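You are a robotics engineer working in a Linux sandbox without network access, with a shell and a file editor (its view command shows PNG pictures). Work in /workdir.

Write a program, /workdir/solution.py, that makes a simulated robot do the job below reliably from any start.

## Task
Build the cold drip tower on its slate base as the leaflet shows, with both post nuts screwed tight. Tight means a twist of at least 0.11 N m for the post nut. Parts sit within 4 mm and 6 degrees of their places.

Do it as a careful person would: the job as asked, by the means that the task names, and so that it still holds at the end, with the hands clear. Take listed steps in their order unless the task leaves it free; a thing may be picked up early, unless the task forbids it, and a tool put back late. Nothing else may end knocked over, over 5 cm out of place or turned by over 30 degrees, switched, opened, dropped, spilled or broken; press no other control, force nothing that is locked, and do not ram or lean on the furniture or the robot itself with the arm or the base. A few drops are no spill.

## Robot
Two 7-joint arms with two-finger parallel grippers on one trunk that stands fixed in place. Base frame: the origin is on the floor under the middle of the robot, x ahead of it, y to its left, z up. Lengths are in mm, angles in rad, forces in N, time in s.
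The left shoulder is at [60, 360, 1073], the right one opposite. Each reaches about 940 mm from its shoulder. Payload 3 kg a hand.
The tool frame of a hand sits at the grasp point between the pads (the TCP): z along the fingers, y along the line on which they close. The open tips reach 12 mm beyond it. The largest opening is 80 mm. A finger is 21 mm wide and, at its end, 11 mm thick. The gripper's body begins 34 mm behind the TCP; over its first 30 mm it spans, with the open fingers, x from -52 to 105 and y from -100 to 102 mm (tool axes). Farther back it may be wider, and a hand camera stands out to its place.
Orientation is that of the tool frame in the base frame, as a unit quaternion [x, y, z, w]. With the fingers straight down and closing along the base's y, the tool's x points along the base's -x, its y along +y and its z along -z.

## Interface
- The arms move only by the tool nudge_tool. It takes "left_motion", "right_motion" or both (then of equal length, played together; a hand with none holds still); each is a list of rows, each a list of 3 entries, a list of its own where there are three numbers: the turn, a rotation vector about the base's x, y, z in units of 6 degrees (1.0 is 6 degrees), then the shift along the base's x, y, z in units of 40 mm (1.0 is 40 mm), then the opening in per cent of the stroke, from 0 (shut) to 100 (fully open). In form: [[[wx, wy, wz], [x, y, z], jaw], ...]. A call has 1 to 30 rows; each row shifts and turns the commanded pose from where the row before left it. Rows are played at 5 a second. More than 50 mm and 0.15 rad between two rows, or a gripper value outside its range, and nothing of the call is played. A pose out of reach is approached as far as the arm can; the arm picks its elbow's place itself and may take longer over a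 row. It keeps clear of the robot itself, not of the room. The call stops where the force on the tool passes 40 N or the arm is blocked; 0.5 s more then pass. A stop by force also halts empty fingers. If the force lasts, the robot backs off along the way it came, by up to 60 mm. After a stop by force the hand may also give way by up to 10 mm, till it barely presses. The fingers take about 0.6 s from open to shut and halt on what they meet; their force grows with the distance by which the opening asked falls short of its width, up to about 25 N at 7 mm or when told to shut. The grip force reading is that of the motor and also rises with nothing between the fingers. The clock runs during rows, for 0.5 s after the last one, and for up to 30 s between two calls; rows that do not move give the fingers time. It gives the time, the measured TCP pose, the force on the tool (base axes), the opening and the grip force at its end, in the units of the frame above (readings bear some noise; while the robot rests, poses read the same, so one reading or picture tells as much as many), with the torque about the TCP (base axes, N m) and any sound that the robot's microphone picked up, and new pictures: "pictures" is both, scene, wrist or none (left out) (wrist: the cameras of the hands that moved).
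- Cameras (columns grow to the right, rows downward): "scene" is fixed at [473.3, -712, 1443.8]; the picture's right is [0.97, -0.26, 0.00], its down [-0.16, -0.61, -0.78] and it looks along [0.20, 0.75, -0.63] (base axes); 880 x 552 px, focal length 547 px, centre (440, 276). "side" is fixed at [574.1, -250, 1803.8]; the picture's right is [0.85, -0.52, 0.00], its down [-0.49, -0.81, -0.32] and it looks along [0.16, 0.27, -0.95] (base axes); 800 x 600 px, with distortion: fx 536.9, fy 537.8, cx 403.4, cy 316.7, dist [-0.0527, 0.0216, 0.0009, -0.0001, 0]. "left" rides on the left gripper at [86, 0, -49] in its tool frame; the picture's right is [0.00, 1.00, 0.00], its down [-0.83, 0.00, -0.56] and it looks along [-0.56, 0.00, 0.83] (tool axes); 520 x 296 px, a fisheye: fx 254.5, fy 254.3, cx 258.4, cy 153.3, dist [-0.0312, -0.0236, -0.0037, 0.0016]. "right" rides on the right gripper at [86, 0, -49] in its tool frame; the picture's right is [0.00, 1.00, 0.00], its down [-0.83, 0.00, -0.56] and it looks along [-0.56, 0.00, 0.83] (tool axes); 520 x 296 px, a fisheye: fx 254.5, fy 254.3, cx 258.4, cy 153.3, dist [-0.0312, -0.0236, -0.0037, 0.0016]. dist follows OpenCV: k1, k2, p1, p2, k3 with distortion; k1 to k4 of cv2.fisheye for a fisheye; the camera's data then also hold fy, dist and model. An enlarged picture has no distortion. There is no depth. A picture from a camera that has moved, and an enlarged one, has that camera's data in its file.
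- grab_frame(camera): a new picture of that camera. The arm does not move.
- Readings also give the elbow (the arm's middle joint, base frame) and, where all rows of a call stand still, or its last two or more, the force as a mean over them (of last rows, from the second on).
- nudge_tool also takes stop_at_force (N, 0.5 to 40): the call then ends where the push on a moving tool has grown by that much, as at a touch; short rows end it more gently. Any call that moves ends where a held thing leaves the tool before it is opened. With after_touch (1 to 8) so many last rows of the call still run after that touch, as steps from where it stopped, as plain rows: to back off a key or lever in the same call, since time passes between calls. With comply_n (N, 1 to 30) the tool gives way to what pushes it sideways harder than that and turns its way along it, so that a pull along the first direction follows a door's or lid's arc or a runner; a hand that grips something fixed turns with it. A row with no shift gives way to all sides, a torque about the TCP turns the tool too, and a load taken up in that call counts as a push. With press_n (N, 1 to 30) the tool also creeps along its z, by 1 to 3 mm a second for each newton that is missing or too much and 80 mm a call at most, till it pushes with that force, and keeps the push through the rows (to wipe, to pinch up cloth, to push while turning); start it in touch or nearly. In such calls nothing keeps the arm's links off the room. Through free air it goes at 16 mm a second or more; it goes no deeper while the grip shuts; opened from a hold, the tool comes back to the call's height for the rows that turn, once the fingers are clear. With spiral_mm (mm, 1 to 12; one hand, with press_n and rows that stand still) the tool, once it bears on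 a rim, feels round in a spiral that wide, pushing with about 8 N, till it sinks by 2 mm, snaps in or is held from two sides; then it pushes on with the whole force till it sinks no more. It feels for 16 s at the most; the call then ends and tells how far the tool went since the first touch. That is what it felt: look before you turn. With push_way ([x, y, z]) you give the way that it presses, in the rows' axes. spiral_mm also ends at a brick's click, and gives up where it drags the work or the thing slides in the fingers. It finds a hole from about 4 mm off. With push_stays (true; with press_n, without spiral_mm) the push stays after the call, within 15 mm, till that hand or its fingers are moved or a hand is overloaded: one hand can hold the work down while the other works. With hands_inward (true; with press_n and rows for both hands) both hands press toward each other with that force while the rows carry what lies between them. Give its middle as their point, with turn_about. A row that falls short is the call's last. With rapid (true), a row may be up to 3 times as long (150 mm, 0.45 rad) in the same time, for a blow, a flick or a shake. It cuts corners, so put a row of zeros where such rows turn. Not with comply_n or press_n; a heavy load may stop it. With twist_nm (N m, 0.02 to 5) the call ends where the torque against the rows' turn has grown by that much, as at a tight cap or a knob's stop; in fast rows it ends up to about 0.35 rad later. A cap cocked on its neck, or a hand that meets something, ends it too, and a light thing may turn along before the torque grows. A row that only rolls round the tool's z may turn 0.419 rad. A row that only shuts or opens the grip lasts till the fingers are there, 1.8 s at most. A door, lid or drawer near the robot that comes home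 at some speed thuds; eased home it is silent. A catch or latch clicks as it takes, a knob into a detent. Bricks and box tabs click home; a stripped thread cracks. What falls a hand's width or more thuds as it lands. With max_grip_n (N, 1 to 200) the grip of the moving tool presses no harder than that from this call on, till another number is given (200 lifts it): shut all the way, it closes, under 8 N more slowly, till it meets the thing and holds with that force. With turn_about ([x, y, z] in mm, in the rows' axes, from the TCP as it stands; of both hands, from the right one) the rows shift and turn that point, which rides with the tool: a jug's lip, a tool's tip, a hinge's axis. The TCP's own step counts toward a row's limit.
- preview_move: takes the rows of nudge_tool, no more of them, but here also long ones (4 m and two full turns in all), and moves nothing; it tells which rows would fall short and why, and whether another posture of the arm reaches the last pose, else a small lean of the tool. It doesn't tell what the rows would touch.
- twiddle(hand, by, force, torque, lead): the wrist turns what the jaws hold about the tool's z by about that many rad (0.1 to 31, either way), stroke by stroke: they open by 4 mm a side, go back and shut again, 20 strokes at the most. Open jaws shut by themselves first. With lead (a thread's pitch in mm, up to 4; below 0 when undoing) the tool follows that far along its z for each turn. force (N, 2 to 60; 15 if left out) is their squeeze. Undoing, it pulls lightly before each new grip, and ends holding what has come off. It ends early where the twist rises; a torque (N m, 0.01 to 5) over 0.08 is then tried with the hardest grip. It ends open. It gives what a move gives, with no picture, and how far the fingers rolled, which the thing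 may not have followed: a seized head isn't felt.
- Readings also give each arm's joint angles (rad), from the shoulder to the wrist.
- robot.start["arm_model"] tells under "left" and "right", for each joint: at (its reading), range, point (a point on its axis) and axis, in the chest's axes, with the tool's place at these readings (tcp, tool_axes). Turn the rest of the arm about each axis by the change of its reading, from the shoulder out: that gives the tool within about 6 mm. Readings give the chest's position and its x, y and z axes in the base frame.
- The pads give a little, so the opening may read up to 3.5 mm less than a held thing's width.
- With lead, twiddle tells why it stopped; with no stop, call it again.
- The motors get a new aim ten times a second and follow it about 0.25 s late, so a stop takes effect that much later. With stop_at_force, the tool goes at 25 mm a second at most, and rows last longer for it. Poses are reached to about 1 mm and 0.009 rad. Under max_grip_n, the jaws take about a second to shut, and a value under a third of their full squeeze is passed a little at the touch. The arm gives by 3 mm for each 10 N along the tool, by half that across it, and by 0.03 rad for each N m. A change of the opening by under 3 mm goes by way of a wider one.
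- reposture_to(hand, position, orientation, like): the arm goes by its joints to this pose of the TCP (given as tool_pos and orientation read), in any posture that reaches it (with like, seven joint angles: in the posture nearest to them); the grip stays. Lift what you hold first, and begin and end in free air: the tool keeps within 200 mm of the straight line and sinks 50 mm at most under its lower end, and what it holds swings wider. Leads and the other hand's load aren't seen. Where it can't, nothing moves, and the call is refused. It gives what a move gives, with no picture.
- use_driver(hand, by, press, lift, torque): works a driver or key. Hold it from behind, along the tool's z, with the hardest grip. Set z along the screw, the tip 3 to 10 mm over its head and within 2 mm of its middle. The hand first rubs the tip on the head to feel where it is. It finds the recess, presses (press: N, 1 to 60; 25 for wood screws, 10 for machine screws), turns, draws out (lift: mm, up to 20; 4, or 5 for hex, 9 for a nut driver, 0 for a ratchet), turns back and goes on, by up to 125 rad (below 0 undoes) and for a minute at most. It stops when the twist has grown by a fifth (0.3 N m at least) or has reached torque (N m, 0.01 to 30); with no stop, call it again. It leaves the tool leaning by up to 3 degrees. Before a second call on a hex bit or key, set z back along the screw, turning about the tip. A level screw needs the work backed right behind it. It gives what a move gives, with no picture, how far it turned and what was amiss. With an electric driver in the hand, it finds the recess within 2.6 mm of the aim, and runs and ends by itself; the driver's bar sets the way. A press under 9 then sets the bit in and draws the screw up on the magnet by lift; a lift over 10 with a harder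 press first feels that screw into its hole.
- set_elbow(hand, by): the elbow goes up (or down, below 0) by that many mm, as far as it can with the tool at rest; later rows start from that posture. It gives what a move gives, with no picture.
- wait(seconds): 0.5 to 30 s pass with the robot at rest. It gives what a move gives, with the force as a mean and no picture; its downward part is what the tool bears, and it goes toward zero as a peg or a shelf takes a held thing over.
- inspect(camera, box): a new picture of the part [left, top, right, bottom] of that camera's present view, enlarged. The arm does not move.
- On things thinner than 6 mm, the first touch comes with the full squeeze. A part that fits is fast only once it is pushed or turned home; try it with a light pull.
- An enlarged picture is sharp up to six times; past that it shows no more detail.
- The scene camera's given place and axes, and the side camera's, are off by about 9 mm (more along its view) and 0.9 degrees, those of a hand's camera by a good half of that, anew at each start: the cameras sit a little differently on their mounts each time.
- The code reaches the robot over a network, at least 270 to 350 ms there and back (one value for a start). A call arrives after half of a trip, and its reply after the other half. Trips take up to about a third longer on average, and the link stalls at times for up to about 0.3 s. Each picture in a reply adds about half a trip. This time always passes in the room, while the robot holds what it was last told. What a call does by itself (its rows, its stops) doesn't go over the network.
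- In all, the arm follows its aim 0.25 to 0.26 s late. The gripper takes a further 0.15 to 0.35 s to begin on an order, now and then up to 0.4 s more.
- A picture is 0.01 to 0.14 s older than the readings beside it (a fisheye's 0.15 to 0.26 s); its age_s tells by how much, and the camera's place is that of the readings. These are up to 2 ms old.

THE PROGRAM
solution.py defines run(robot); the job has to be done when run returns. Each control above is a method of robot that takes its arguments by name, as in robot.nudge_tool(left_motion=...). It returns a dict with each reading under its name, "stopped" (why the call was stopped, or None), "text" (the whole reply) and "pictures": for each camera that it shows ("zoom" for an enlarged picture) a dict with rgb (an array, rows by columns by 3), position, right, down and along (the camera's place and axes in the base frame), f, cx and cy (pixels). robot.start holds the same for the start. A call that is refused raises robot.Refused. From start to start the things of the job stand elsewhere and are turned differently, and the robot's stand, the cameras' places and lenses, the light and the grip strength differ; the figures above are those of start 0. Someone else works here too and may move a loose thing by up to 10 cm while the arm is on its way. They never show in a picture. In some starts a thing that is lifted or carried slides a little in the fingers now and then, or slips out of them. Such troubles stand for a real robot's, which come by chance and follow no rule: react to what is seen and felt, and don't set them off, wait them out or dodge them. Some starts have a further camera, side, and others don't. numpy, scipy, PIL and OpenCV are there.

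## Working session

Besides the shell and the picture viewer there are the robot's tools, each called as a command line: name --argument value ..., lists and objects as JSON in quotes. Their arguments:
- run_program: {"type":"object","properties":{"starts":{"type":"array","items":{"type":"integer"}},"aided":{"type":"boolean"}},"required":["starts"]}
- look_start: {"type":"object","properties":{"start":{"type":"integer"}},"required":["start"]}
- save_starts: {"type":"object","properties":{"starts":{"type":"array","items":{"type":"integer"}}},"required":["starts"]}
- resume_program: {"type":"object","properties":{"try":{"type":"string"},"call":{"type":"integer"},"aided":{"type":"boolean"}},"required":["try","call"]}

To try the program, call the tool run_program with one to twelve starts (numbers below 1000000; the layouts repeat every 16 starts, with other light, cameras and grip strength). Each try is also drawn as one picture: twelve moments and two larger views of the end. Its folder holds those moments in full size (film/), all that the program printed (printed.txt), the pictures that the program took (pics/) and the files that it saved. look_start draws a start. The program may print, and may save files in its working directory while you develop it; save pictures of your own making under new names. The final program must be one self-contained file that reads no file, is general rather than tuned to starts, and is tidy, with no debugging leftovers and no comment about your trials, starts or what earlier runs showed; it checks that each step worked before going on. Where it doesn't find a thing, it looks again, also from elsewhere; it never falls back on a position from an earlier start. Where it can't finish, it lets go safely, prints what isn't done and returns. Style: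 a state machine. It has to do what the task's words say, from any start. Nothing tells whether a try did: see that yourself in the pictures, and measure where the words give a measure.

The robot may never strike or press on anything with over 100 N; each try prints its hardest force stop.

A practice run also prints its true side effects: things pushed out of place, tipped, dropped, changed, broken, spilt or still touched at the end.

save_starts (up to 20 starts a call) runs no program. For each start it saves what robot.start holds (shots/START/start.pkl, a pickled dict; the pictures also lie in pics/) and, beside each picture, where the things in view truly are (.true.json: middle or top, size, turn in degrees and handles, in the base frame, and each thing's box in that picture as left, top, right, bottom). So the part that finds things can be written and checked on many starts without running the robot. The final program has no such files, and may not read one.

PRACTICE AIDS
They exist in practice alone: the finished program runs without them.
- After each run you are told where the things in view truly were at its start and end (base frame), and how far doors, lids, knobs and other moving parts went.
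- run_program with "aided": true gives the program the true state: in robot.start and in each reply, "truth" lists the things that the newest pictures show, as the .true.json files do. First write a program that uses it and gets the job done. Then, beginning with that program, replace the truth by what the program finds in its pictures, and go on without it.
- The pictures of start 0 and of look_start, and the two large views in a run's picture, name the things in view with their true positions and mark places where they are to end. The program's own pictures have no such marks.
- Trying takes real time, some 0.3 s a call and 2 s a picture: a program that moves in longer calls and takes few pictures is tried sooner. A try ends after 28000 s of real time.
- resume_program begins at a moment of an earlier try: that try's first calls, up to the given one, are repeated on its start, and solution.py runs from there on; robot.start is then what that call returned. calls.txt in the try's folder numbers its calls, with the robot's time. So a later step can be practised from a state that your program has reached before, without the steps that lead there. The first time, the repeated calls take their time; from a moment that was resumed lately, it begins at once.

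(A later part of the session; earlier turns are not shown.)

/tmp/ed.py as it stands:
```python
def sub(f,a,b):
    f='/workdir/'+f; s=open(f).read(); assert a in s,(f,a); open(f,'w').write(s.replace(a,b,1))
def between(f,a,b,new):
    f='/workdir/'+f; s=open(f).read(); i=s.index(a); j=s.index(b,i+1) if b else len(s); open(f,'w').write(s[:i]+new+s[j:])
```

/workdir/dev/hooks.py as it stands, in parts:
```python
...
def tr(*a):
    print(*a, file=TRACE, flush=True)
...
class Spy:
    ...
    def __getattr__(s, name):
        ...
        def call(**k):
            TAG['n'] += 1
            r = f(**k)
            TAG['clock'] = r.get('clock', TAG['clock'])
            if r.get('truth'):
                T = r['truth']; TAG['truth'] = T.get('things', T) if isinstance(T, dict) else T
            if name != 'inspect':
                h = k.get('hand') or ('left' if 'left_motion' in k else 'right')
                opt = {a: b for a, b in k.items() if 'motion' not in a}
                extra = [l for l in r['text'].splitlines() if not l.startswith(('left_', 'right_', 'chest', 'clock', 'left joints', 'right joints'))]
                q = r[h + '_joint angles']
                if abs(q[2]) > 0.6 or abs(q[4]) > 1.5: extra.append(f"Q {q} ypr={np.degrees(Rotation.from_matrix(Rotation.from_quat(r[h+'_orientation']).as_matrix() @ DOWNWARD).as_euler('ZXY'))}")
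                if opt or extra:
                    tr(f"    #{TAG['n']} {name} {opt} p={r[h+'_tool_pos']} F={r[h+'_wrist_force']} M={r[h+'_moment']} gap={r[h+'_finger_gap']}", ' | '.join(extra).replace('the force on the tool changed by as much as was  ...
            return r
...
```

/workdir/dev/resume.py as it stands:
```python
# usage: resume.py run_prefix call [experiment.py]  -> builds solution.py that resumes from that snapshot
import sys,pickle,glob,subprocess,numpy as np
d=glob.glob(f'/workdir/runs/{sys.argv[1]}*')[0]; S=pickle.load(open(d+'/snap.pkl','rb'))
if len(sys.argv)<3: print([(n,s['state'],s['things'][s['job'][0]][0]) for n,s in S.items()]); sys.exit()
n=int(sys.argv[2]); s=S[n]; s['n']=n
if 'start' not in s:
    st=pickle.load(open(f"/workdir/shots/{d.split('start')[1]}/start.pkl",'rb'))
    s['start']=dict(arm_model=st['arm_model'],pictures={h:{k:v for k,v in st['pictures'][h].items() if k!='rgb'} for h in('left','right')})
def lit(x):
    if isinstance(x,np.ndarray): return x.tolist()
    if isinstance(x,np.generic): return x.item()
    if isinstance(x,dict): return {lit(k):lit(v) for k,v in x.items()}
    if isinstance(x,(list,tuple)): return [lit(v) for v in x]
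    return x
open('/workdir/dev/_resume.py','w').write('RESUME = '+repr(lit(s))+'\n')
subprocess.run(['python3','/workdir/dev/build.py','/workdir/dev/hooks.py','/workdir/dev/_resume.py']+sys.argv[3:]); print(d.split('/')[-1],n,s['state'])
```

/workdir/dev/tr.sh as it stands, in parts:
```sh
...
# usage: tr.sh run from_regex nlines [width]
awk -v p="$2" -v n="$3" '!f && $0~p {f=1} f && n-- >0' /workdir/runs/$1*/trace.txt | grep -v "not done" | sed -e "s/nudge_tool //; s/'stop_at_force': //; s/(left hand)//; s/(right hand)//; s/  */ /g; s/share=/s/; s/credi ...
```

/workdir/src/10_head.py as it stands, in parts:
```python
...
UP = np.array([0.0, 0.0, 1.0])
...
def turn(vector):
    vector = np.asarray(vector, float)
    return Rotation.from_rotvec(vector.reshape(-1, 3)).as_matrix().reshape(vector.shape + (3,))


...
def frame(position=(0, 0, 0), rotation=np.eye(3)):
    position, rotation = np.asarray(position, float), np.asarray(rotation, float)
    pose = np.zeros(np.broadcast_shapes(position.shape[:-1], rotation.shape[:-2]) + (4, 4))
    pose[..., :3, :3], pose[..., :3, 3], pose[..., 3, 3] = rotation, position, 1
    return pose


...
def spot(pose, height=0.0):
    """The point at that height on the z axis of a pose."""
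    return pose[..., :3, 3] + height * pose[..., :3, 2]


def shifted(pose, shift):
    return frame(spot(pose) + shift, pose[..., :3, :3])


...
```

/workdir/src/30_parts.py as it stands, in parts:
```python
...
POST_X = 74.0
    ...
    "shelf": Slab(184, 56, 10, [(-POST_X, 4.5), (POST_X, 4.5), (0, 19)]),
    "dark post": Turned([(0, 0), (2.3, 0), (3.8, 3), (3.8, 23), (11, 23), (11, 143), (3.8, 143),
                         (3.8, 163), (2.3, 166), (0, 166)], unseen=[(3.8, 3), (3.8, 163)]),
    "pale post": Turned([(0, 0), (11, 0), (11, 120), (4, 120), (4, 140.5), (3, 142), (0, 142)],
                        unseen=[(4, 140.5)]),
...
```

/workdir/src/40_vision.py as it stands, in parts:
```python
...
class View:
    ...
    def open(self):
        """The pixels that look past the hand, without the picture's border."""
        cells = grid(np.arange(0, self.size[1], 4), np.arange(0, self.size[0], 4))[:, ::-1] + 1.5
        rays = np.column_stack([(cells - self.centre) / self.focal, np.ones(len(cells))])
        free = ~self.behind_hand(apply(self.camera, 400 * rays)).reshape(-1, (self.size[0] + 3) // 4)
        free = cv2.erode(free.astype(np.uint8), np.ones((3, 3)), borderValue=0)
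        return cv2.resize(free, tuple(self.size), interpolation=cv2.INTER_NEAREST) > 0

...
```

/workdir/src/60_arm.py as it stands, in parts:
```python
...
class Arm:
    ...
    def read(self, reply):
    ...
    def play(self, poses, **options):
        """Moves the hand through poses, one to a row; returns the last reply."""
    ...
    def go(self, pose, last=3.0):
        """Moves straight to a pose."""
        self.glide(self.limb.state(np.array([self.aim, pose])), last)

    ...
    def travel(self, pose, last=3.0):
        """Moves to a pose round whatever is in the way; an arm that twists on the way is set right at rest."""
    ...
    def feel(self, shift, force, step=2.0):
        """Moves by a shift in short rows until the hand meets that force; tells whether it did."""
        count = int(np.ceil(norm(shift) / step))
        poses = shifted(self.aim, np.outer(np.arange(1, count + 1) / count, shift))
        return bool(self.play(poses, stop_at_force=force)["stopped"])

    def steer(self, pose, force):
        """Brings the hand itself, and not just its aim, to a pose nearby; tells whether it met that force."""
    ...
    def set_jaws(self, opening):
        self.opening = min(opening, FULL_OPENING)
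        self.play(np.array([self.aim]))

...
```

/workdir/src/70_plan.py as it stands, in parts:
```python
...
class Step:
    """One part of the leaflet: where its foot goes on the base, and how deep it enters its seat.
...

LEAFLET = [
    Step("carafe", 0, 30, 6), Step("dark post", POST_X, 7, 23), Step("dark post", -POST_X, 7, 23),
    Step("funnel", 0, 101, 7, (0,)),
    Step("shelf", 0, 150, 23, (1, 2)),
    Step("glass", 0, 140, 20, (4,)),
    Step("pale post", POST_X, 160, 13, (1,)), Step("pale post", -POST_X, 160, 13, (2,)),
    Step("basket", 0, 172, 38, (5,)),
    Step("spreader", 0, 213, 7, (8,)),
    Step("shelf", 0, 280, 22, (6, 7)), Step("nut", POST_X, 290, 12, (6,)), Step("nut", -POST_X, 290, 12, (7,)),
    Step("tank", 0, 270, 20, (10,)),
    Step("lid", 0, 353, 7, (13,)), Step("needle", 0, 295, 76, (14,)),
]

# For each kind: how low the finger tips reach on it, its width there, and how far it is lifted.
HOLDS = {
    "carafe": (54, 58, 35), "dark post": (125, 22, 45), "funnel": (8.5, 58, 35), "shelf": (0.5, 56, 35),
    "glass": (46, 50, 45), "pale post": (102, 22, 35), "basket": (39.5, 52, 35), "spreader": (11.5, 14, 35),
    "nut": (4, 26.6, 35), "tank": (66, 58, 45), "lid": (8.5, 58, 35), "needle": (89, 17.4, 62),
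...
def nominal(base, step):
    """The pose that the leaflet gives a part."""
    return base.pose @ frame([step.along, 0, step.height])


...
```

resume_program --try "015_start9" --call 342 --aided true

```text
start 9: the program crashed; ended at 904 s after 2 calls; force stops 0; side effects: none; picture: runs/016_start9/film.png
truly, at the start (base frame, mm): dark post middle [825.0, 285.0, 831.0], turned -90.0 degrees; pale post middle [745.0, 285.0, 819.0], turned -90.0 degrees; tower shelf middle [825.0, 85.0, 763.0], turned -90.0 degrees; dark post middle [825.0, -365.0, 831.0], turned -90.0 degrees; pale post middle [745.0, -365.0, 819.0], turned -90.0 degrees; tower shelf middle [825.0, -165.0, 763.0], turned -90.0 degrees; amber carafe middle [572.0, 315.0, 787.0], turned -13.0 degrees; carafe funnel middle [683.0, 289.0, 756.0], turned 12.0 degrees; brew glass middle [710.0, 125.0, 783.0], turned -90.0 degrees; coffee basket middle [559.0, -8.0, 772.0], turned 111.0 degrees; copper spreader middle [661.0, -403.0, 759.0], turned -64.0 degrees; blue water tank middle [710.0, -205.0, 793.0], turned -90.0 degrees; tank lid middle [565.0, -360.0, 757.0], turned -131.0 degrees; drip needle middle [605.0, -281.0, 799.0], turned -90.0 degrees; post nut middle [815.0, 243.0, 758.0], turned 107.0 degrees; post nut middle [857.0, -285.0, 758.0], turned -90.0 degrees
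truly, at the end (base frame, mm): dark post middle [665.0, 34.0, 837.0], turned -106.0 degrees; pale post middle [664.0, 34.0, 977.0], turned -92.0 degrees; tower shelf middle [825.0, 85.0, 763.0], turned -90.0 degrees; dark post middle [665.0, -114.0, 837.0], turned -58.0 degrees; pale post middle [666.0, -114.0, 977.0], turned -91.0 degrees; tower shelf middle [665.0, -40.0, 901.0], turned -90.0 degrees; amber carafe middle [665.0, -40.0, 817.0], turned -13.0 degrees; carafe funnel middle [666.0, -41.0, 857.0], turned 117.0 degrees; brew glass middle [665.0, -41.0, 921.0], turned -57.0 degrees; coffee basket middle [664.0, -42.0, 942.0], turned 134.0 degrees; copper spreader middle [664.0, -43.0, 970.0], turned -128.0 degrees; blue water tank middle [710.0, -205.0, 793.0], turned -90.0 degrees; tank lid middle [565.0, -360.0, 757.0], turned -131.0 degrees; drip needle middle [605.0, -281.0, 799.0], turned -90.0 degrees; post nut middle [815.0, 243.0, 758.0], turned 107.0 degrees; post nut middle [597.0, 160.0, 758.0], turned -65.0 degrees
Traceback (most recent call last):
  File "solution.py", line 1727, in run
    b.run()
    ~~~~~^^
  File "solution.py", line 1432, in run
    state = state()
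  File "solution.py", line 1724, in <lambda>
    restore(b, RESUME); TAG['n'] = RESUME['n']; nxt = globals().get('EXPERIMENT') and (lambda: EXPERIMENT(b)) or getattr(b, RESUME['state'])
                                                                                               ~~~~~~~~~~^^^
  File "solution.py", line 1744, in EXPERIMENT
    T('start')
    ~^^^^^^^^^
  File "solution.py", line 1740, in T
    b.robot.grab_frame(camera='left')
    ~~~~~~~~~~~~~~~~~~^^^^^^^^^^^^^^^
  File "solution.py", line 1658, in call
    q = r[h + '_joint angles']
        ~^^^^^^^^^^^^^^^^^^^^^
KeyError: 'right_joint angles'
```

```bash
cd /workdir; grep -v "Q \[.*{} \|{} .*Q \[\|not done" runs/016*/trace.txt | sed 's/| Q .*//; s/Q \[.*//' | cut -c1-250
```

```text
Traceback (most recent call last):
  File "solution.py", line 1727, in run
    b.run()
    ~~~~~^^
  File "solution.py", line 1432, in run
    state = state()
  File "solution.py", line 1724, in <lambda>
    restore(b, RESUME); TAG['n'] = RESUME['n']; nxt = globals().get('EXPERIMENT') and (lambda: EXPERIMENT(b)) or getattr(b, RESUME['state'])
                                                                                               ~~~~~~~~~~^^^
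  File "solution.py", line 1744, in EXPERIMENT
    T('start')
    ~^^^^^^^^^
  File "solution.py", line 1740, in T
    b.robot.grab_frame(camera='left')
    ~~~~~~~~~~~~~~~~~~^^^^^^^^^^^^^^^
  File "solution.py", line 1658, in call
    q = r[h + '_joint angles']
        ~^^^^^^^^^^^^^^^^^^^^^
KeyError: 'right_joint angles'

END 344 0 1.05540636
```

```bash
cd /workdir
python3 - <<'EOF'
exec(open('/tmp/ed.py').read())
P='src/30_parts.py'
sub(P,'(3.8, 23), (11, 23), (11, 143), (3.8, 143)','(3.8, 24), (11, 24), (11, 142), (3.8, 142)')
sub(P,'(11, 120), (4, 120)','(11, 118), (4, 118)')
between('src/70_plan.py','LEAFLET = [','# For each kind','''LEAFLET = [
    Step("carafe", 0, 30, 6), Step("dark post", POST_X, 6, 24), Step("dark post", -POST_X, 6, 24),
    Step("funnel", 0, 101, 7, (0,)),
    Step("shelf", 0, 148, 24),
    Step("glass", 0, 138, 20, (4,)),
    Step("pale post", POST_X, 158, 14), Step("pale post", -POST_X, 158, 14),
    Step("basket", 0, 170, 38, (5,)),
    Step("spreader", 0, 211, 7, (8,)),
    Step("shelf", 0, 276, 24), Step("nut", POST_X, 286, 14), Step("nut", -POST_X, 286, 14),
    Step("tank", 0, 266, 20, (10,)),
    Step("lid", 0, 349, 7, (13,)), Step("needle", 0, 279, 88, (14,)),
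]

''')
sub('src/70_plan.py','"dark post": (125,','"dark post": (124,'); sub('src/70_plan.py','"pale post": (102,','"pale post": (100,')
sub('dev/hooks.py',"if name != 'inspect':","if name not in ('inspect', 'grab_frame'):")
EOF
cat > dev/x3.py <<'EOF'
def EXPERIMENT(b):
    for a in b.arms:
        a.aim=a.tool; a.opening=80; tr(a.name,spot(a.tool),a.gap); a.set_jaws(80)
    for s,t in b.seated.items(): t.pose=nominal(b.room.base,s)
    a=b.arms[0]; a.go(shifted(a.aim,50*UP)); a.travel(a.rest)
    b.screw=lambda: nutexp(b)
    return b.choose
def nutexp(b):
    a=b.job.arm; TAG['tag']='exp'; P=spot(b.job.target); tr('NUTEXP',TAG['n'])
    def T(l):
        b.robot.grab_frame(camera=a.name)
        tr('>>',l,'z',round(spot(a.tool)[2],1),[(t['name'][:6],t['centre'],t['yaw'],t['tilt']) for t in TAG['truth'] if t['name'] in('post nut','pale post','dark post') and abs(t['centre'][1]-P[1])<10])
    def roll(ang,step=.15,**k):
        n=int(np.ceil(abs(ang)/step)); return a.play(frame(spot(a.aim),a.aim[:3,:3]@turn(np.outer(np.arange(1,n+1)/n*ang,UP))),**k)
    T('start')
    a.held=None; a.set_jaws(36); T('open')
    a.steer(shifted(a.aim,(1056.5-spot(a.tool)[2])*UP),20)
    roll(-2,.3); a.set_jaws(0); T('shut')
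    roll(1); T('free 1')
    roll(1); T('free 1')
    roll(1,press_n=4); T('press4')
    roll(1,press_n=10); T('press10')
    a.set_jaws(36); T('open'); a.steer(shifted(a.aim,(1056.5-spot(a.tool)[2])*UP),20); roll(-4,.3); a.set_jaws(0); T('shut')
    roll(1,press_n=10); T('press10')
    roll(1,press_n=20); T('press20')
    roll(1,press_n=28); T('press28')
    roll(1); T('free')
    a.feel(5*UP,8,step=.5); T('pull')
EOF
python3 dev/resume.py 015_start9 304 dev/x3.py
```

```text
1764 lines
015_start9 304 approach
```

resume_program --try "015_start9" --call 342 --aided true

```text
start 9: the program ran to its end; ended at 1123 s after 93 calls; force stops 0; side effects: tower shelf is still touched; tower nut is still touched; picture: runs/017_start9/film.png
truly, at the start (base frame, mm): dark post middle [825.0, 285.0, 831.0], turned -90.0 degrees; pale post middle [745.0, 285.0, 819.0], turned -90.0 degrees; tower shelf middle [825.0, 85.0, 763.0], turned -90.0 degrees; dark post middle [825.0, -365.0, 831.0], turned -90.0 degrees; pale post middle [745.0, -365.0, 819.0], turned -90.0 degrees; tower shelf middle [825.0, -165.0, 763.0], turned -90.0 degrees; amber carafe middle [572.0, 315.0, 787.0], turned -13.0 degrees; carafe funnel middle [683.0, 289.0, 756.0], turned 12.0 degrees; brew glass middle [710.0, 125.0, 783.0], turned -90.0 degrees; coffee basket middle [559.0, -8.0, 772.0], turned 111.0 degrees; copper spreader middle [661.0, -403.0, 759.0], turned -64.0 degrees; blue water tank middle [710.0, -205.0, 793.0], turned -90.0 degrees; tank lid middle [565.0, -360.0, 757.0], turned -131.0 degrees; drip needle middle [605.0, -281.0, 799.0], turned -90.0 degrees; post nut middle [815.0, 243.0, 758.0], turned 107.0 degrees; post nut middle [857.0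, -285.0, 758.0], turned -90.0 degrees
truly, at the end (base frame, mm): dark post middle [665.0, 33.0, 837.0], turned -106.0 degrees; pale post middle [667.0, 32.0, 977.0], turned 134.0 degrees; tower shelf middle [638.0, -37.0, 1030.0], turned -113.0 degrees; dark post middle [658.0, -114.0, 838.0], turned -60.0 degrees; pale post middle [628.0, -110.0, 978.0], turned -98.0 degrees; tower shelf middle [659.0, -41.0, 902.0], turned -95.0 degrees; amber carafe middle [665.0, -40.0, 817.0], turned -13.0 degrees; carafe funnel middle [666.0, -41.0, 857.0], turned 117.0 degrees; brew glass middle [658.0, -41.0, 922.0], turned -62.0 degrees; coffee basket middle [659.0, -42.0, 943.0], turned 129.0 degrees; copper spreader middle [658.0, -42.0, 971.0], turned -133.0 degrees; blue water tank middle [710.0, -205.0, 793.0], turned -90.0 degrees; tank lid middle [565.0, -360.0, 757.0], turned -131.0 degrees; drip needle middle [605.0, -281.0, 799.0], turned -90.0 degrees; post nut middle [668.0, 31.0, 1050.0], turned 82.0 degrees; post nut middle [597.0, 160.0, 758.0], turned -65.0 degrees
not done: nut
not done: nut
not done: tank
not done: lid
not done: needle
```

```bash
cd /workdir; grep -v "{} .*Q \[\|not done" runs/017*/trace.txt | sed 's/| Q .*//; s/Q \[.*//; s/nudge_tool//' | grep ">>\|press\|^[a-zA-Z]" | cut -c1-220
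```

```text
left [ 665.5   39.9 1064.5] 0.0
right [ 400.5 -480.4 1081.1] 34.2
choose shelf #309 t=914.8 cpu=1
approach shelf #309 t=914.8 cpu=3 left cost=12 step=10 from=[824.7  85.8 763.5] tilt=-22
grasp shelf #317 t=948.0 cpu=3
lift shelf #322 t=956.1 cpu=4
carry shelf #325 t=959.2 cpu=5
align shelf #329 t=985.7 cpu=8
insert shelf #334 t=992.6 cpu=9 short=32.60 tool=[-90.7   1.  -22. ]
release shelf #339 t=1004.0 cpu=10 short=0.15 tool=[-90.7   0.5 -22.2]
verify shelf #341 t=1007.9 cpu=10
choose shelf #343 t=1007.9 cpu=10
approach nut #343 t=1007.9 cpu=13 left cost=13 step=11 from=[814.7 244.  758.5] tilt=0
grasp nut #350 t=1039.0 cpu=14
lift nut #355 t=1046.9 cpu=15
carry nut #357 t=1050.2 cpu=15
align nut #361 t=1070.4 cpu=15
insert nut #365 t=1076.5 cpu=16 short=18.84 tool=[-37.6  -0.2   0.9]
NUTEXP 366
>> start z 1059.3 [('dark p', [665.0, 34.0, 837.0], -106.0, 0), ('pale p', [665.0, 34.0, 977.0], -92.0, 1), ('post n', [666.0, 33.0, 1052.0], 172.0, 1)]
>> open z 1059.3 [('dark p', [665.0, 34.0, 837.0], -106.0, 0), ('pale p', [664.0, 35.0, 977.0], -91.0, 0), ('post n', [664.0, 34.0, 1051.0], 172.0, 0)]
>> shut z 1053.2 [('dark p', [665.0, 34.0, 837.0], -106.0, 0), ('pale p', [665.0, 34.0, 977.0], -91.0, 1), ('post n', [666.0, 34.0, 1052.0], 172.0, 1)]
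>> free 1 z 1053.3 [('dark p', [665.0, 34.0, 837.0], -106.0, 0), ('pale p', [666.0, 34.0, 977.0], -148.0, 0), ('post n', [666.0, 34.0, 1051.0], 115.0, 0)]
>> free 1 z 1053.3 [('dark p', [665.0, 34.0, 837.0], -106.0, 0), ('pale p', [665.0, 33.0, 977.0], 155.0, 1), ('post n', [666.0, 33.0, 1052.0], 58.0, 1)]
    #378  {'press_n': 4} p=[665.8, 33.4, 1053.0] F=[-0.3, 1.0, 5.2] M=[0.02, -0.02, -0.01] gap=25.4 
>> press4 z 1053.1 [('dark p', [665.0, 34.0, 837.0], -106.0, 0), ('pale p', [665.0, 33.0, 977.0], 146.0, 1), ('post n', [666.0, 33.0, 1051.0], 0.0, 1)]
    #380  {'press_n': 10} p=[665.5, 32.6, 1052.7] F=[-0.4, -0.9, 8.6] M=[-0.15, -0.02, 0.02] gap=25.4 
>> press10 z 1052.8 [('dark p', [665.0, 34.0, 837.0], -106.0, 0), ('pale p', [665.0, 33.0, 977.0], 146.0, 1), ('post n', [665.0, 32.0, 1051.0], -57.0, 1)]
>> open z 1052.9 [('dark p', [665.0, 34.0, 837.0], -106.0, 0), ('pale p', [664.0, 34.0, 977.0], 146.0, 0), ('post n', [664.0, 34.0, 1051.0], -57.0, 0)]
>> shut z 1048.2 [('dark p', [665.0, 34.0, 837.0], -106.0, 0), ('pale p', [666.0, 33.0, 977.0], 148.0, 2), ('post n', [669.0, 32.0, 1051.0], -55.0, 2)]
    #388  {'press_n': 10} p=[668.5, 31.4, 1047.7] F=[0.3, 0.3, 9.7] M=[-0.02, 0.08, 0.03] gap=25.3 
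>> press10 z 1047.8 [('dark p', [665.0, 34.0, 837.0], -106.0, 1), ('pale p', [667.0, 33.0, 977.0], 144.0, 2), ('post n', [669.0, 32.0, 1051.0], -112.0, 2)]
    #390  {'press_n': 20} p=[667.9, 30.3, 1046.7] F=[-0.3, -0.6, 19.1] M=[-0.07, 0.06, -0.01] gap=25.3 
>> press20 z 1046.8 [('dark p', [665.0, 34.0, 837.0], -106.0, 0), ('pale p', [667.0, 33.0, 977.0], 143.0, 2), ('post n', [668.0, 31.0, 1051.0], -168.0, 2)]
    #392  {'press_n': 28} p=[669.5, 31.9, 1046.7] F=[1.5, 2.7, 27.5] M=[-0.16, -0.08, 0.54] gap=25.4 
>> press28 z 1046.8 [('dark p', [666.0, 33.0, 837.0], -108.0, 1), ('pale p', [669.0, 32.0, 977.0], 133.0, 1), ('post n', [669.0, 31.0, 1051.0], 136.0, 1)]
>> free z 1047.2 [('dark p', [666.0, 33.0, 837.0], -107.0, 1), ('pale p', [668.0, 32.0, 977.0], 133.0, 1), ('post n', [669.0, 31.0, 1050.0], 82.0, 1)]
>> pull z 1047.3 [('dark p', [665.0, 33.0, 837.0], -106.0, 0), ('pale p', [667.0, 32.0, 977.0], 134.0, 1), ('post n', [668.0, 31.0, 1050.0], 82.0, 1)]
END 397 1121.9 16.507985528
```

```bash
cd /workdir && wc -l src/*.py dev/*.py && ls
```

```text
   105 src/10_head.py
   170 src/20_shapes.py
    66 src/30_parts.py
   275 src/40_vision.py
   204 src/50_room.py
    92 src/55_search.py
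   172 src/60_arm.py
   124 src/65_scout.py
   199 src/70_plan.py
   225 src/80_builder.py
     1 dev/_resume.py
     4 dev/build.py
    36 dev/cal.py
    10 dev/cal2.py
    74 dev/cal3.py
    19 dev/e1.py
    37 dev/e2.py
    15 dev/hand.py
    97 dev/hooks.py
    66 dev/lib0.py
    15 dev/mont.py
    19 dev/ov.py
    16 dev/resume.py
    29 dev/shelf.py
    12 dev/show.py
    22 dev/side.py
    19 dev/sw.py
    11 dev/t_cal.py
    24 dev/t_col.py
    23 dev/t_dim.py
    13 dev/t_find.py
    12 dev/t_fk.py
    24 dev/t_plan.py
    23 dev/t_plan2.py
     7 dev/t_x.py
    26 dev/vis.py
    29 dev/x1.py
     6 dev/x2.py
    28 dev/x3.py
  2349 total
dev
pics
runs
shots
solution.py
src
start0
```

```bash
cd /workdir && cat src/10_head.py src/20_shapes.py src/30_parts.py
```

```text
"""Builds the cold drip tower of the leaflet with two arms and their hand cameras.

The parts are found by fitting their outlines to enlarged pictures of the hand cameras. Each is
then fetched along a path that is checked against a model of the room, measured once more in the
fingers, lowered into its seat by feel, and checked by its height and by a picture.
Lengths are in mm, angles in rad, forces in N; poses are 4 x 4 matrices in the base frame.
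"""
import itertools
from dataclasses import dataclass
from functools import cached_property

import cv2
import numpy as np
from scipy.optimize import least_squares
from scipy.sparse.csgraph import dijkstra
from scipy.spatial.transform import Rotation

# ------------------------------------------------------------------------------------- geometry

UP = np.array([0.0, 0.0, 1.0])
DOWNWARD = np.diag([-1.0, 1.0, -1.0])
DEG = np.pi / 180


def norm(v):
    return np.linalg.norm(v, axis=-1)


def unit(v):
    return v / (norm(v)[..., None] + 1e-12)


def dot(a, b):
    return np.sum(a * b, axis=-1)


def across(v, axis):
    """The part of v that is square to a unit axis."""
    return v - dot(v, axis)[..., None] * axis


def wrap(angle):
    return (angle + np.pi) % (2 * np.pi) - np.pi


def turn(vector):
    vector = np.asarray(vector, float)
    return Rotation.from_rotvec(vector.reshape(-1, 3)).as_matrix().reshape(vector.shape + (3,))


def turn_vector(rotation):
    return Rotation.from_matrix(rotation).as_rotvec()


def turn_between(a, b):
    """The least rotation that takes the unit vector a to b."""
    axis = np.cross(a, b)
    return turn(unit(axis) * np.arctan2(norm(axis), dot(a, b))[..., None])


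def frame(position=(0, 0, 0), rotation=np.eye(3)):
    position, rotation = np.asarray(position, float), np.asarray(rotation, float)
    pose = np.zeros(np.broadcast_shapes(position.shape[:-1], rotation.shape[:-2]) + (4, 4))
    pose[..., :3, :3], pose[..., :3, 3], pose[..., 3, 3] = rotation, position, 1
    return pose


def inverse(pose):
    return np.linalg.inv(pose)


def apply(pose, points):
    """Points (n, 3) under one pose, or under each of many."""
    return points @ np.swapaxes(pose[..., :3, :3], -1, -2) + pose[..., None, :3, 3]


def spot(pose, height=0.0):
    """The point at that height on the z axis of a pose."""
    return pose[..., :3, 3] + height * pose[..., :3, 2]


def shifted(pose, shift):
    return frame(spot(pose) + shift, pose[..., :3, :3])


def lean(pose):
    return np.arccos(np.clip(pose[..., 2, 2], -1, 1))


def heading(pose):
    return np.arctan2(pose[..., 1, 0], pose[..., 0, 0])


def grid(*axes):
    return np.array(list(itertools.product(*axes)), float)


def box_around(point, reach):
    return point + grid(*[[-r, r] for r in np.broadcast_to(reach, 3)])


def steps(reach, step):
    """Evenly spaced values from -reach to reach."""
    n = int(np.ceil(reach / step))
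    return np.arange(-n, n + 1) * step


# --------------------------------------------------------------------------------------- shapes

class Turned:
    """A solid of revolution about z, given by its outline as (radius, height) corners."""

    CELL = 0.25

    def __init__(self, outline, clear=False, unseen=()):
        self.outline = np.array(outline, float)
        self.radius, self.height = self.outline.max(axis=0)
        self.clear = clear
        self.rims = np.array([c for c in outline if c[0] > 0 and c not in unseen], float)
        sides = [(a, b) for a, b in zip(outline, outline[1:])
                 if b[1] - a[1] > 2 * abs(b[0] - a[0]) and min(a[0], b[0]) > 0]
        self.sides = np.array(sides, float).reshape(-1, 2, 2)
        size = (int(self.height / self.CELL) + 3, int(self.radius / self.CELL) + 3)
        self.solid = np.zeros(size, np.uint8)
        corners = np.round((self.outline / self.CELL + [-0.5, 0.5]) * 16).astype(np.int32)
        cv2.fillPoly(self.solid, [corners], 1, shift=4)
        axis_side = cv2.copyMakeBorder(self.solid, 0, 0, 2, 0, cv2.BORDER_REPLICATE)
        self.solid = cv2.erode(axis_side, np.ones((3, 3)))[:, 2:].astype(bool)
        self.solid[[0, -1]] = self.solid[:, -1] = False
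        self.drums = self._drums()

    def _drums(self):
        """A stack of cylinders (radius, bottom, top) that holds the solid."""
        drums = []
        for a, b in zip(self.outline, self.outline[1:]):
            radius = max(a[0], b[0])
            if b[1] <= a[1]:
                continue
            if drums and abs(drums[-1][0] - radius) < 1 and drums[-1][2] == a[1]:
                drums[-1] = (max(radius, drums[-1][0]), drums[-1][1], b[1])
            else:
                drums.append((radius, a[1], b[1]))
        return drums

    def holds(self, points):
        radius = np.hypot(points[..., 0], points[..., 1]) / self.CELL
        row = np.clip(points[..., 2] / self.CELL + 1, 0, self.solid.shape[0] - 1)
        return self.solid[row.astype(int), np.minimum(radius, self.solid.shape[1] - 1).astype(int)]

    def distance(self, points):
        radius, least = np.hypot(points[..., 0], points[..., 1]), np.inf
        for r, bottom, top in self.drums:
            out, over = radius - r, np.abs(points[..., 2] - (bottom + top) / 2) - (top - bottom) / 2
            gap = np.hypot(np.maximum(out, 0), np.maximum(over, 0))
            least = np.minimum(least, gap + np.minimum(np.maximum(out, over), 0))
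        return least

    def edges(self, eye, spacing):
        """Points and directions of the rims, and of the sides as they stand out against an eye."""
        lines = [circle(0, 0, z, r, spacing) for r, z in self.rims]
        away = np.hypot(eye[0], eye[1])
        for (r0, z0), (r1, z1) in self.sides:
            if away > 1.2 * max(r0, r1):
                for sign in (-1, 1):
                    angle = np.arctan2(eye[1], eye[0]) + sign * np.arccos(r0 / away)
                    way = np.array([np.cos(angle), np.sin(angle), 0])
                    lines.append(segment(way * r0 + UP * z0, way * r1 + UP * z1, spacing))
        return tuple(np.concatenate(part) for part in zip(*lines))

    @cached_property
    def marks(self):
        """A few points, spread through the solid, at which to judge its colour."""
        heights, radii = np.nonzero(self.solid)
        bulk = np.cumsum(radii + 1.0)
        chosen = np.searchsorted(bulk, (np.arange(14) + 0.5) / 14 * bulk[-1])
        angle, radii = 2.4 * np.arange(14), 0.9 * radii[chosen]
        return self.CELL * np.column_stack([radii * np.cos(angle), radii * np.sin(angle), heights[chosen]])

    def hull(self, border):
        """Points that enclose the solid with a border."""
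        return np.vstack([circle(0, 0, z, self.radius + border, 10)[0] for z in (-border, self.height + border)])

    def depth(self, up):
        """How far the solid reaches below its middle when up, in its own frame, points upward."""
        return np.max(self.outline[:, 0] * np.hypot(up[0], up[1]) - (self.outline[:, 1] - self.height / 2) * up[2])

    def leans(self):
        """The angles from upright at which the solid can rest on a table."""
        hull = cv2.convexHull(np.vstack([self.outline, self.outline * [-1, 1]]).astype(np.float32))[:, 0]
        sides = np.roll(hull, -1, axis=0) - hull
        return np.unique(np.abs(np.arctan2(sides[:, 1], sides[:, 0]))[norm(sides) > 9.5].round(2))

    @cached_property
    def balls(self):
        """Spheres (x, y, z, radius) that stand for the solid while it is carried."""
        balls = []
        for r, bottom, top in self.drums:
            size = min(r, 8.0) if r > 14 else r
            inset = min(0.7 * size, (top - bottom) / 2)
            count = 1 if size == r else 12
            for z in np.linspace(bottom + inset, top - inset, int((top - bottom) / 12) + 1):
                for angle in np.arange(count) * 2 * np.pi / count:
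                    balls.append([(r - size) * np.cos(angle), (r - size) * np.sin(angle), z, size])
        return np.array(balls)


class Slab:
    """A block, long along x, with round holes (x, radius) and raised rims (radius, height)."""

    clear = False

    def __init__(self, length, width, height, holes, rims=()):
        self.half = np.array([length, width, height]) / 2
        self.height, self.radius = height, np.hypot(length, width) / 2
        self.holes, self.rims = holes, rims
        x, y, z = self.half
        self.balls = grid(np.linspace(5 - x, x - 5, 15), [5 - y, 0, y - 5], [z], [z + 1])
        self.marks = grid(np.linspace(8 - x, x - 8, 6), [8 - y, y - 8], [height])

    def distance(self, points):
        out = np.abs(points - UP * self.half[2]) - self.half
        return norm(np.maximum(out, 0)) + np.minimum(out.max(axis=-1), 0)

    def holds(self, points):
        inside = self.distance(points) < -0.25
        for x, r in self.holes:
            inside &= np.hypot(points[..., 0] - x, points[..., 1]) > r + 0.25
        return inside

    def edges(self, eye, spacing):
        corners = self.half * [[1, 1, 2], [1, -1, 2], [-1, -1, 2], [-1, 1, 2]]
        lines = [segment(a * level, b * level, 2 * spacing)
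                 for a, b in zip(corners, np.roll(corners, 1, axis=0))
                 for level in ([1, 1, 1], [1, 1, 0])[:1 if self.rims else 2]]
        lines += [circle(x, 0, self.height, r, spacing / 2) for x, r in self.holes]
        lines += [circle(0, 0, z, r, spacing) for r, z in self.rims]
        return tuple(np.concatenate(part) for part in zip(*lines))

    def hull(self, border):
        return box_around(UP * self.half[2], self.half + border)

    def depth(self, up):
        return self.half @ np.abs(up)

    def leans(self):
        return [0.0]


def circle(x, y, z, radius, spacing):
    count = max(8, int(2 * np.pi * radius / spacing))
    angle = np.arange(count) * 2 * np.pi / count
    way = np.stack([np.cos(angle), np.sin(angle), 0 * angle], axis=1)
    return np.array([x, y, z]) + radius * way, np.cross(UP, way)


def segment(a, b, spacing):
    count = max(1, int(norm(b - a) / spacing))
    share = (np.arange(count)[:, None] + 0.5) / count
    return a + share * (b - a), np.tile(unit(b - a), (count, 1))


def in_the_way(shape, points, eye):
    """Whether the shape, in its own frame, lies between each of the points and the eye."""
    way = unit(eye - points)
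    middle = UP * shape.height / 2
    reach = np.hypot(shape.radius, shape.height / 2)
    nearest = dot(middle - points, way)
    half = np.sqrt(np.maximum(reach ** 2 - dot(points - middle, points - middle) + nearest ** 2, 0))
    start, end = np.maximum(nearest - half, 0.4), np.minimum(nearest + half, norm(eye - points))
    some = end > start
    share = np.linspace(0, 1, 44) ** 1.7
    along = start[some, None] + share * (end - start)[some, None]
    hidden = np.zeros(len(points), bool)
    hidden[some] = shape.holds(points[some, None] + along[..., None] * way[some, None]).any(axis=1)
    return hidden


# ---------------------------------------------------------------------------------------- parts

POST_X = 74.0
SHAPES = {
    "base": Slab(200, 110, 30, [(-POST_X, 4.5), (POST_X, 4.5)], [(33.5, 36.2), (31.3, 36.2)]),
    "shelf": Slab(184, 56, 10, [(-POST_X, 4.5), (POST_X, 4.5), (0, 19)]),
    "dark post": Turned([(0, 0), (2.3, 0), (3.8, 3), (3.8, 24), (11, 24), (11, 142), (3.8, 142),
                         (3.8, 163), (2.3, 166), (0, 166)], unseen=[(3.8, 3), (3.8, 163)]),
    "pale post": Turned([(0, 0), (11, 0), (11, 118), (4, 118), (4, 140.5), (3, 142), (0, 142)],
                        unseen=[(4, 140.5)]),
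    "carafe": Turned([(0, 0), (29, 0), (29, 78), (26.5, 78), (26.5, 3), (0, 3)], clear=True),
    "funnel": Turned([(5, 0), (23.7, 0), (25.7, 2), (25.7, 7), (29, 7), (29, 17), (24, 17), (5, 2)]),
    "glass": Turned([(0, 0), (6, 0), (18, 10), (18, 20), (25, 20), (25, 70), (22.5, 70), (22.5, 23),
                     (0, 23)], clear=True, unseen=[(6, 0), (18, 10), (18, 20)]),
    "basket": Turned([(0, 0), (19.7, 0), (21.7, 2), (21.7, 38), (26, 38), (26, 48), (19, 48), (19, 20),
                      (0, 20)], unseen=[(19, 20), (19.7, 0), (21.7, 38)]),
    "spreader": Turned([(0, 0), (16, 0), (18, 2), (18, 7), (26, 7), (26, 10), (7, 10), (7, 22), (0, 22)]),
    "nut": Turned([(0, 0), (10, 0), (10, 6), (13.3, 6), (13.3, 16), (10.5, 20), (0, 20)]),
    "tank": Turned([(0, 0), (6, 0), (18.5, 10), (18.5, 20), (29, 20), (29, 90), (26.5, 90), (26.5, 24),
                    (0, 24)], clear=True, unseen=[(6, 0), (18.5, 10), (18.5, 20)]),
    "lid": Turned([(3.5, 0), (23.7, 0), (25.7, 2), (25.7, 7), (29, 7), (29, 18), (7, 18), (3.5, 13)]),
    "needle": Turned([(0, 0), (0.8, 0), (2.8, 6), (2.8, 88), (8.7, 88), (8.7, 101), (8, 102), (0, 102)],
                     unseen=[(0.8, 0), (2.8, 6), (8.7, 101)]),
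    "shelf rest": Slab(170, 50, 10, []),
    "ring": Turned([(18.7, 0), (24.8, 0), (24.8, 20.3), (18.7, 20.3)], unseen=[(18.7, 0)]),
    "post stand": Turned([(4.5, 0), (13.5, 0), (13.5, 22), (4.5, 22)]),
    "needle stand": Turned([(3.7, 0), (11.4, 0), (11.4, 40), (3.7, 40)]),
    "needle in its stand": Turned([(0, 0), (11.4, 0), (11.4, 40), (2.8, 40), (2.8, 88), (8.7, 88),
                                   (8.7, 101), (8, 102), (0, 102)], unseen=[(8.7, 101)]),
}
STANDS = {"dark post": "post stand", "needle": "needle stand", "shelf": "shelf rest", "glass": "ring", "tank": "ring"}
RAISED = {"shelf": 10.0}

# Lightness, redness and blueness against the mat, and how much the lightness may vary.
TINTS = {
    "dark post": (-1.3, 0.37, -0.3, 0.35), "pale post": (-0.35, 0.1, -0.23, 0.3),
    "shelf": (-1.0, 0.34, -0.26, 0.3), "carafe": (-0.75, 0.28, -0.3, 0.4),
    "funnel": (-0.1, 0.0, 0.0, 0.2), "basket": (-0.7, 0.0, 0.0, 0.5),
    "spreader": (-0.7, 0.48, -0.44, 0.7), "nut": (-1.3, 0.0, 0.05, 0.4),
    "tank": (-0.7, -0.33, 0.31, 0.45), "lid": (-1.05, 0.3, -0.21, 0.3),
    "needle": (-0.55, 0.22, -0.5, 0.55), "needle in its stand": (-0.55, 0.2, -0.38, 0.5),
    "ring": (-0.55, 0.2, -0.3, 0.4),
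}


@dataclass(eq=False)
class Thing:
    kind: str
    pose: np.ndarray

    @property
    def shape(self):
        return SHAPES[self.kind]

    @property
    def middle(self):
        return spot(self.pose, self.shape.height / 2)

    def distance(self, points):
        return self.shape.distance((points - spot(self.pose)) @ self.pose[:3, :3])

    def hides(self, points, eye):
        local = apply(inverse(self.pose), np.vstack([points, eye]))
        return in_the_way(self.shape, local[:-1], local[-1])
```

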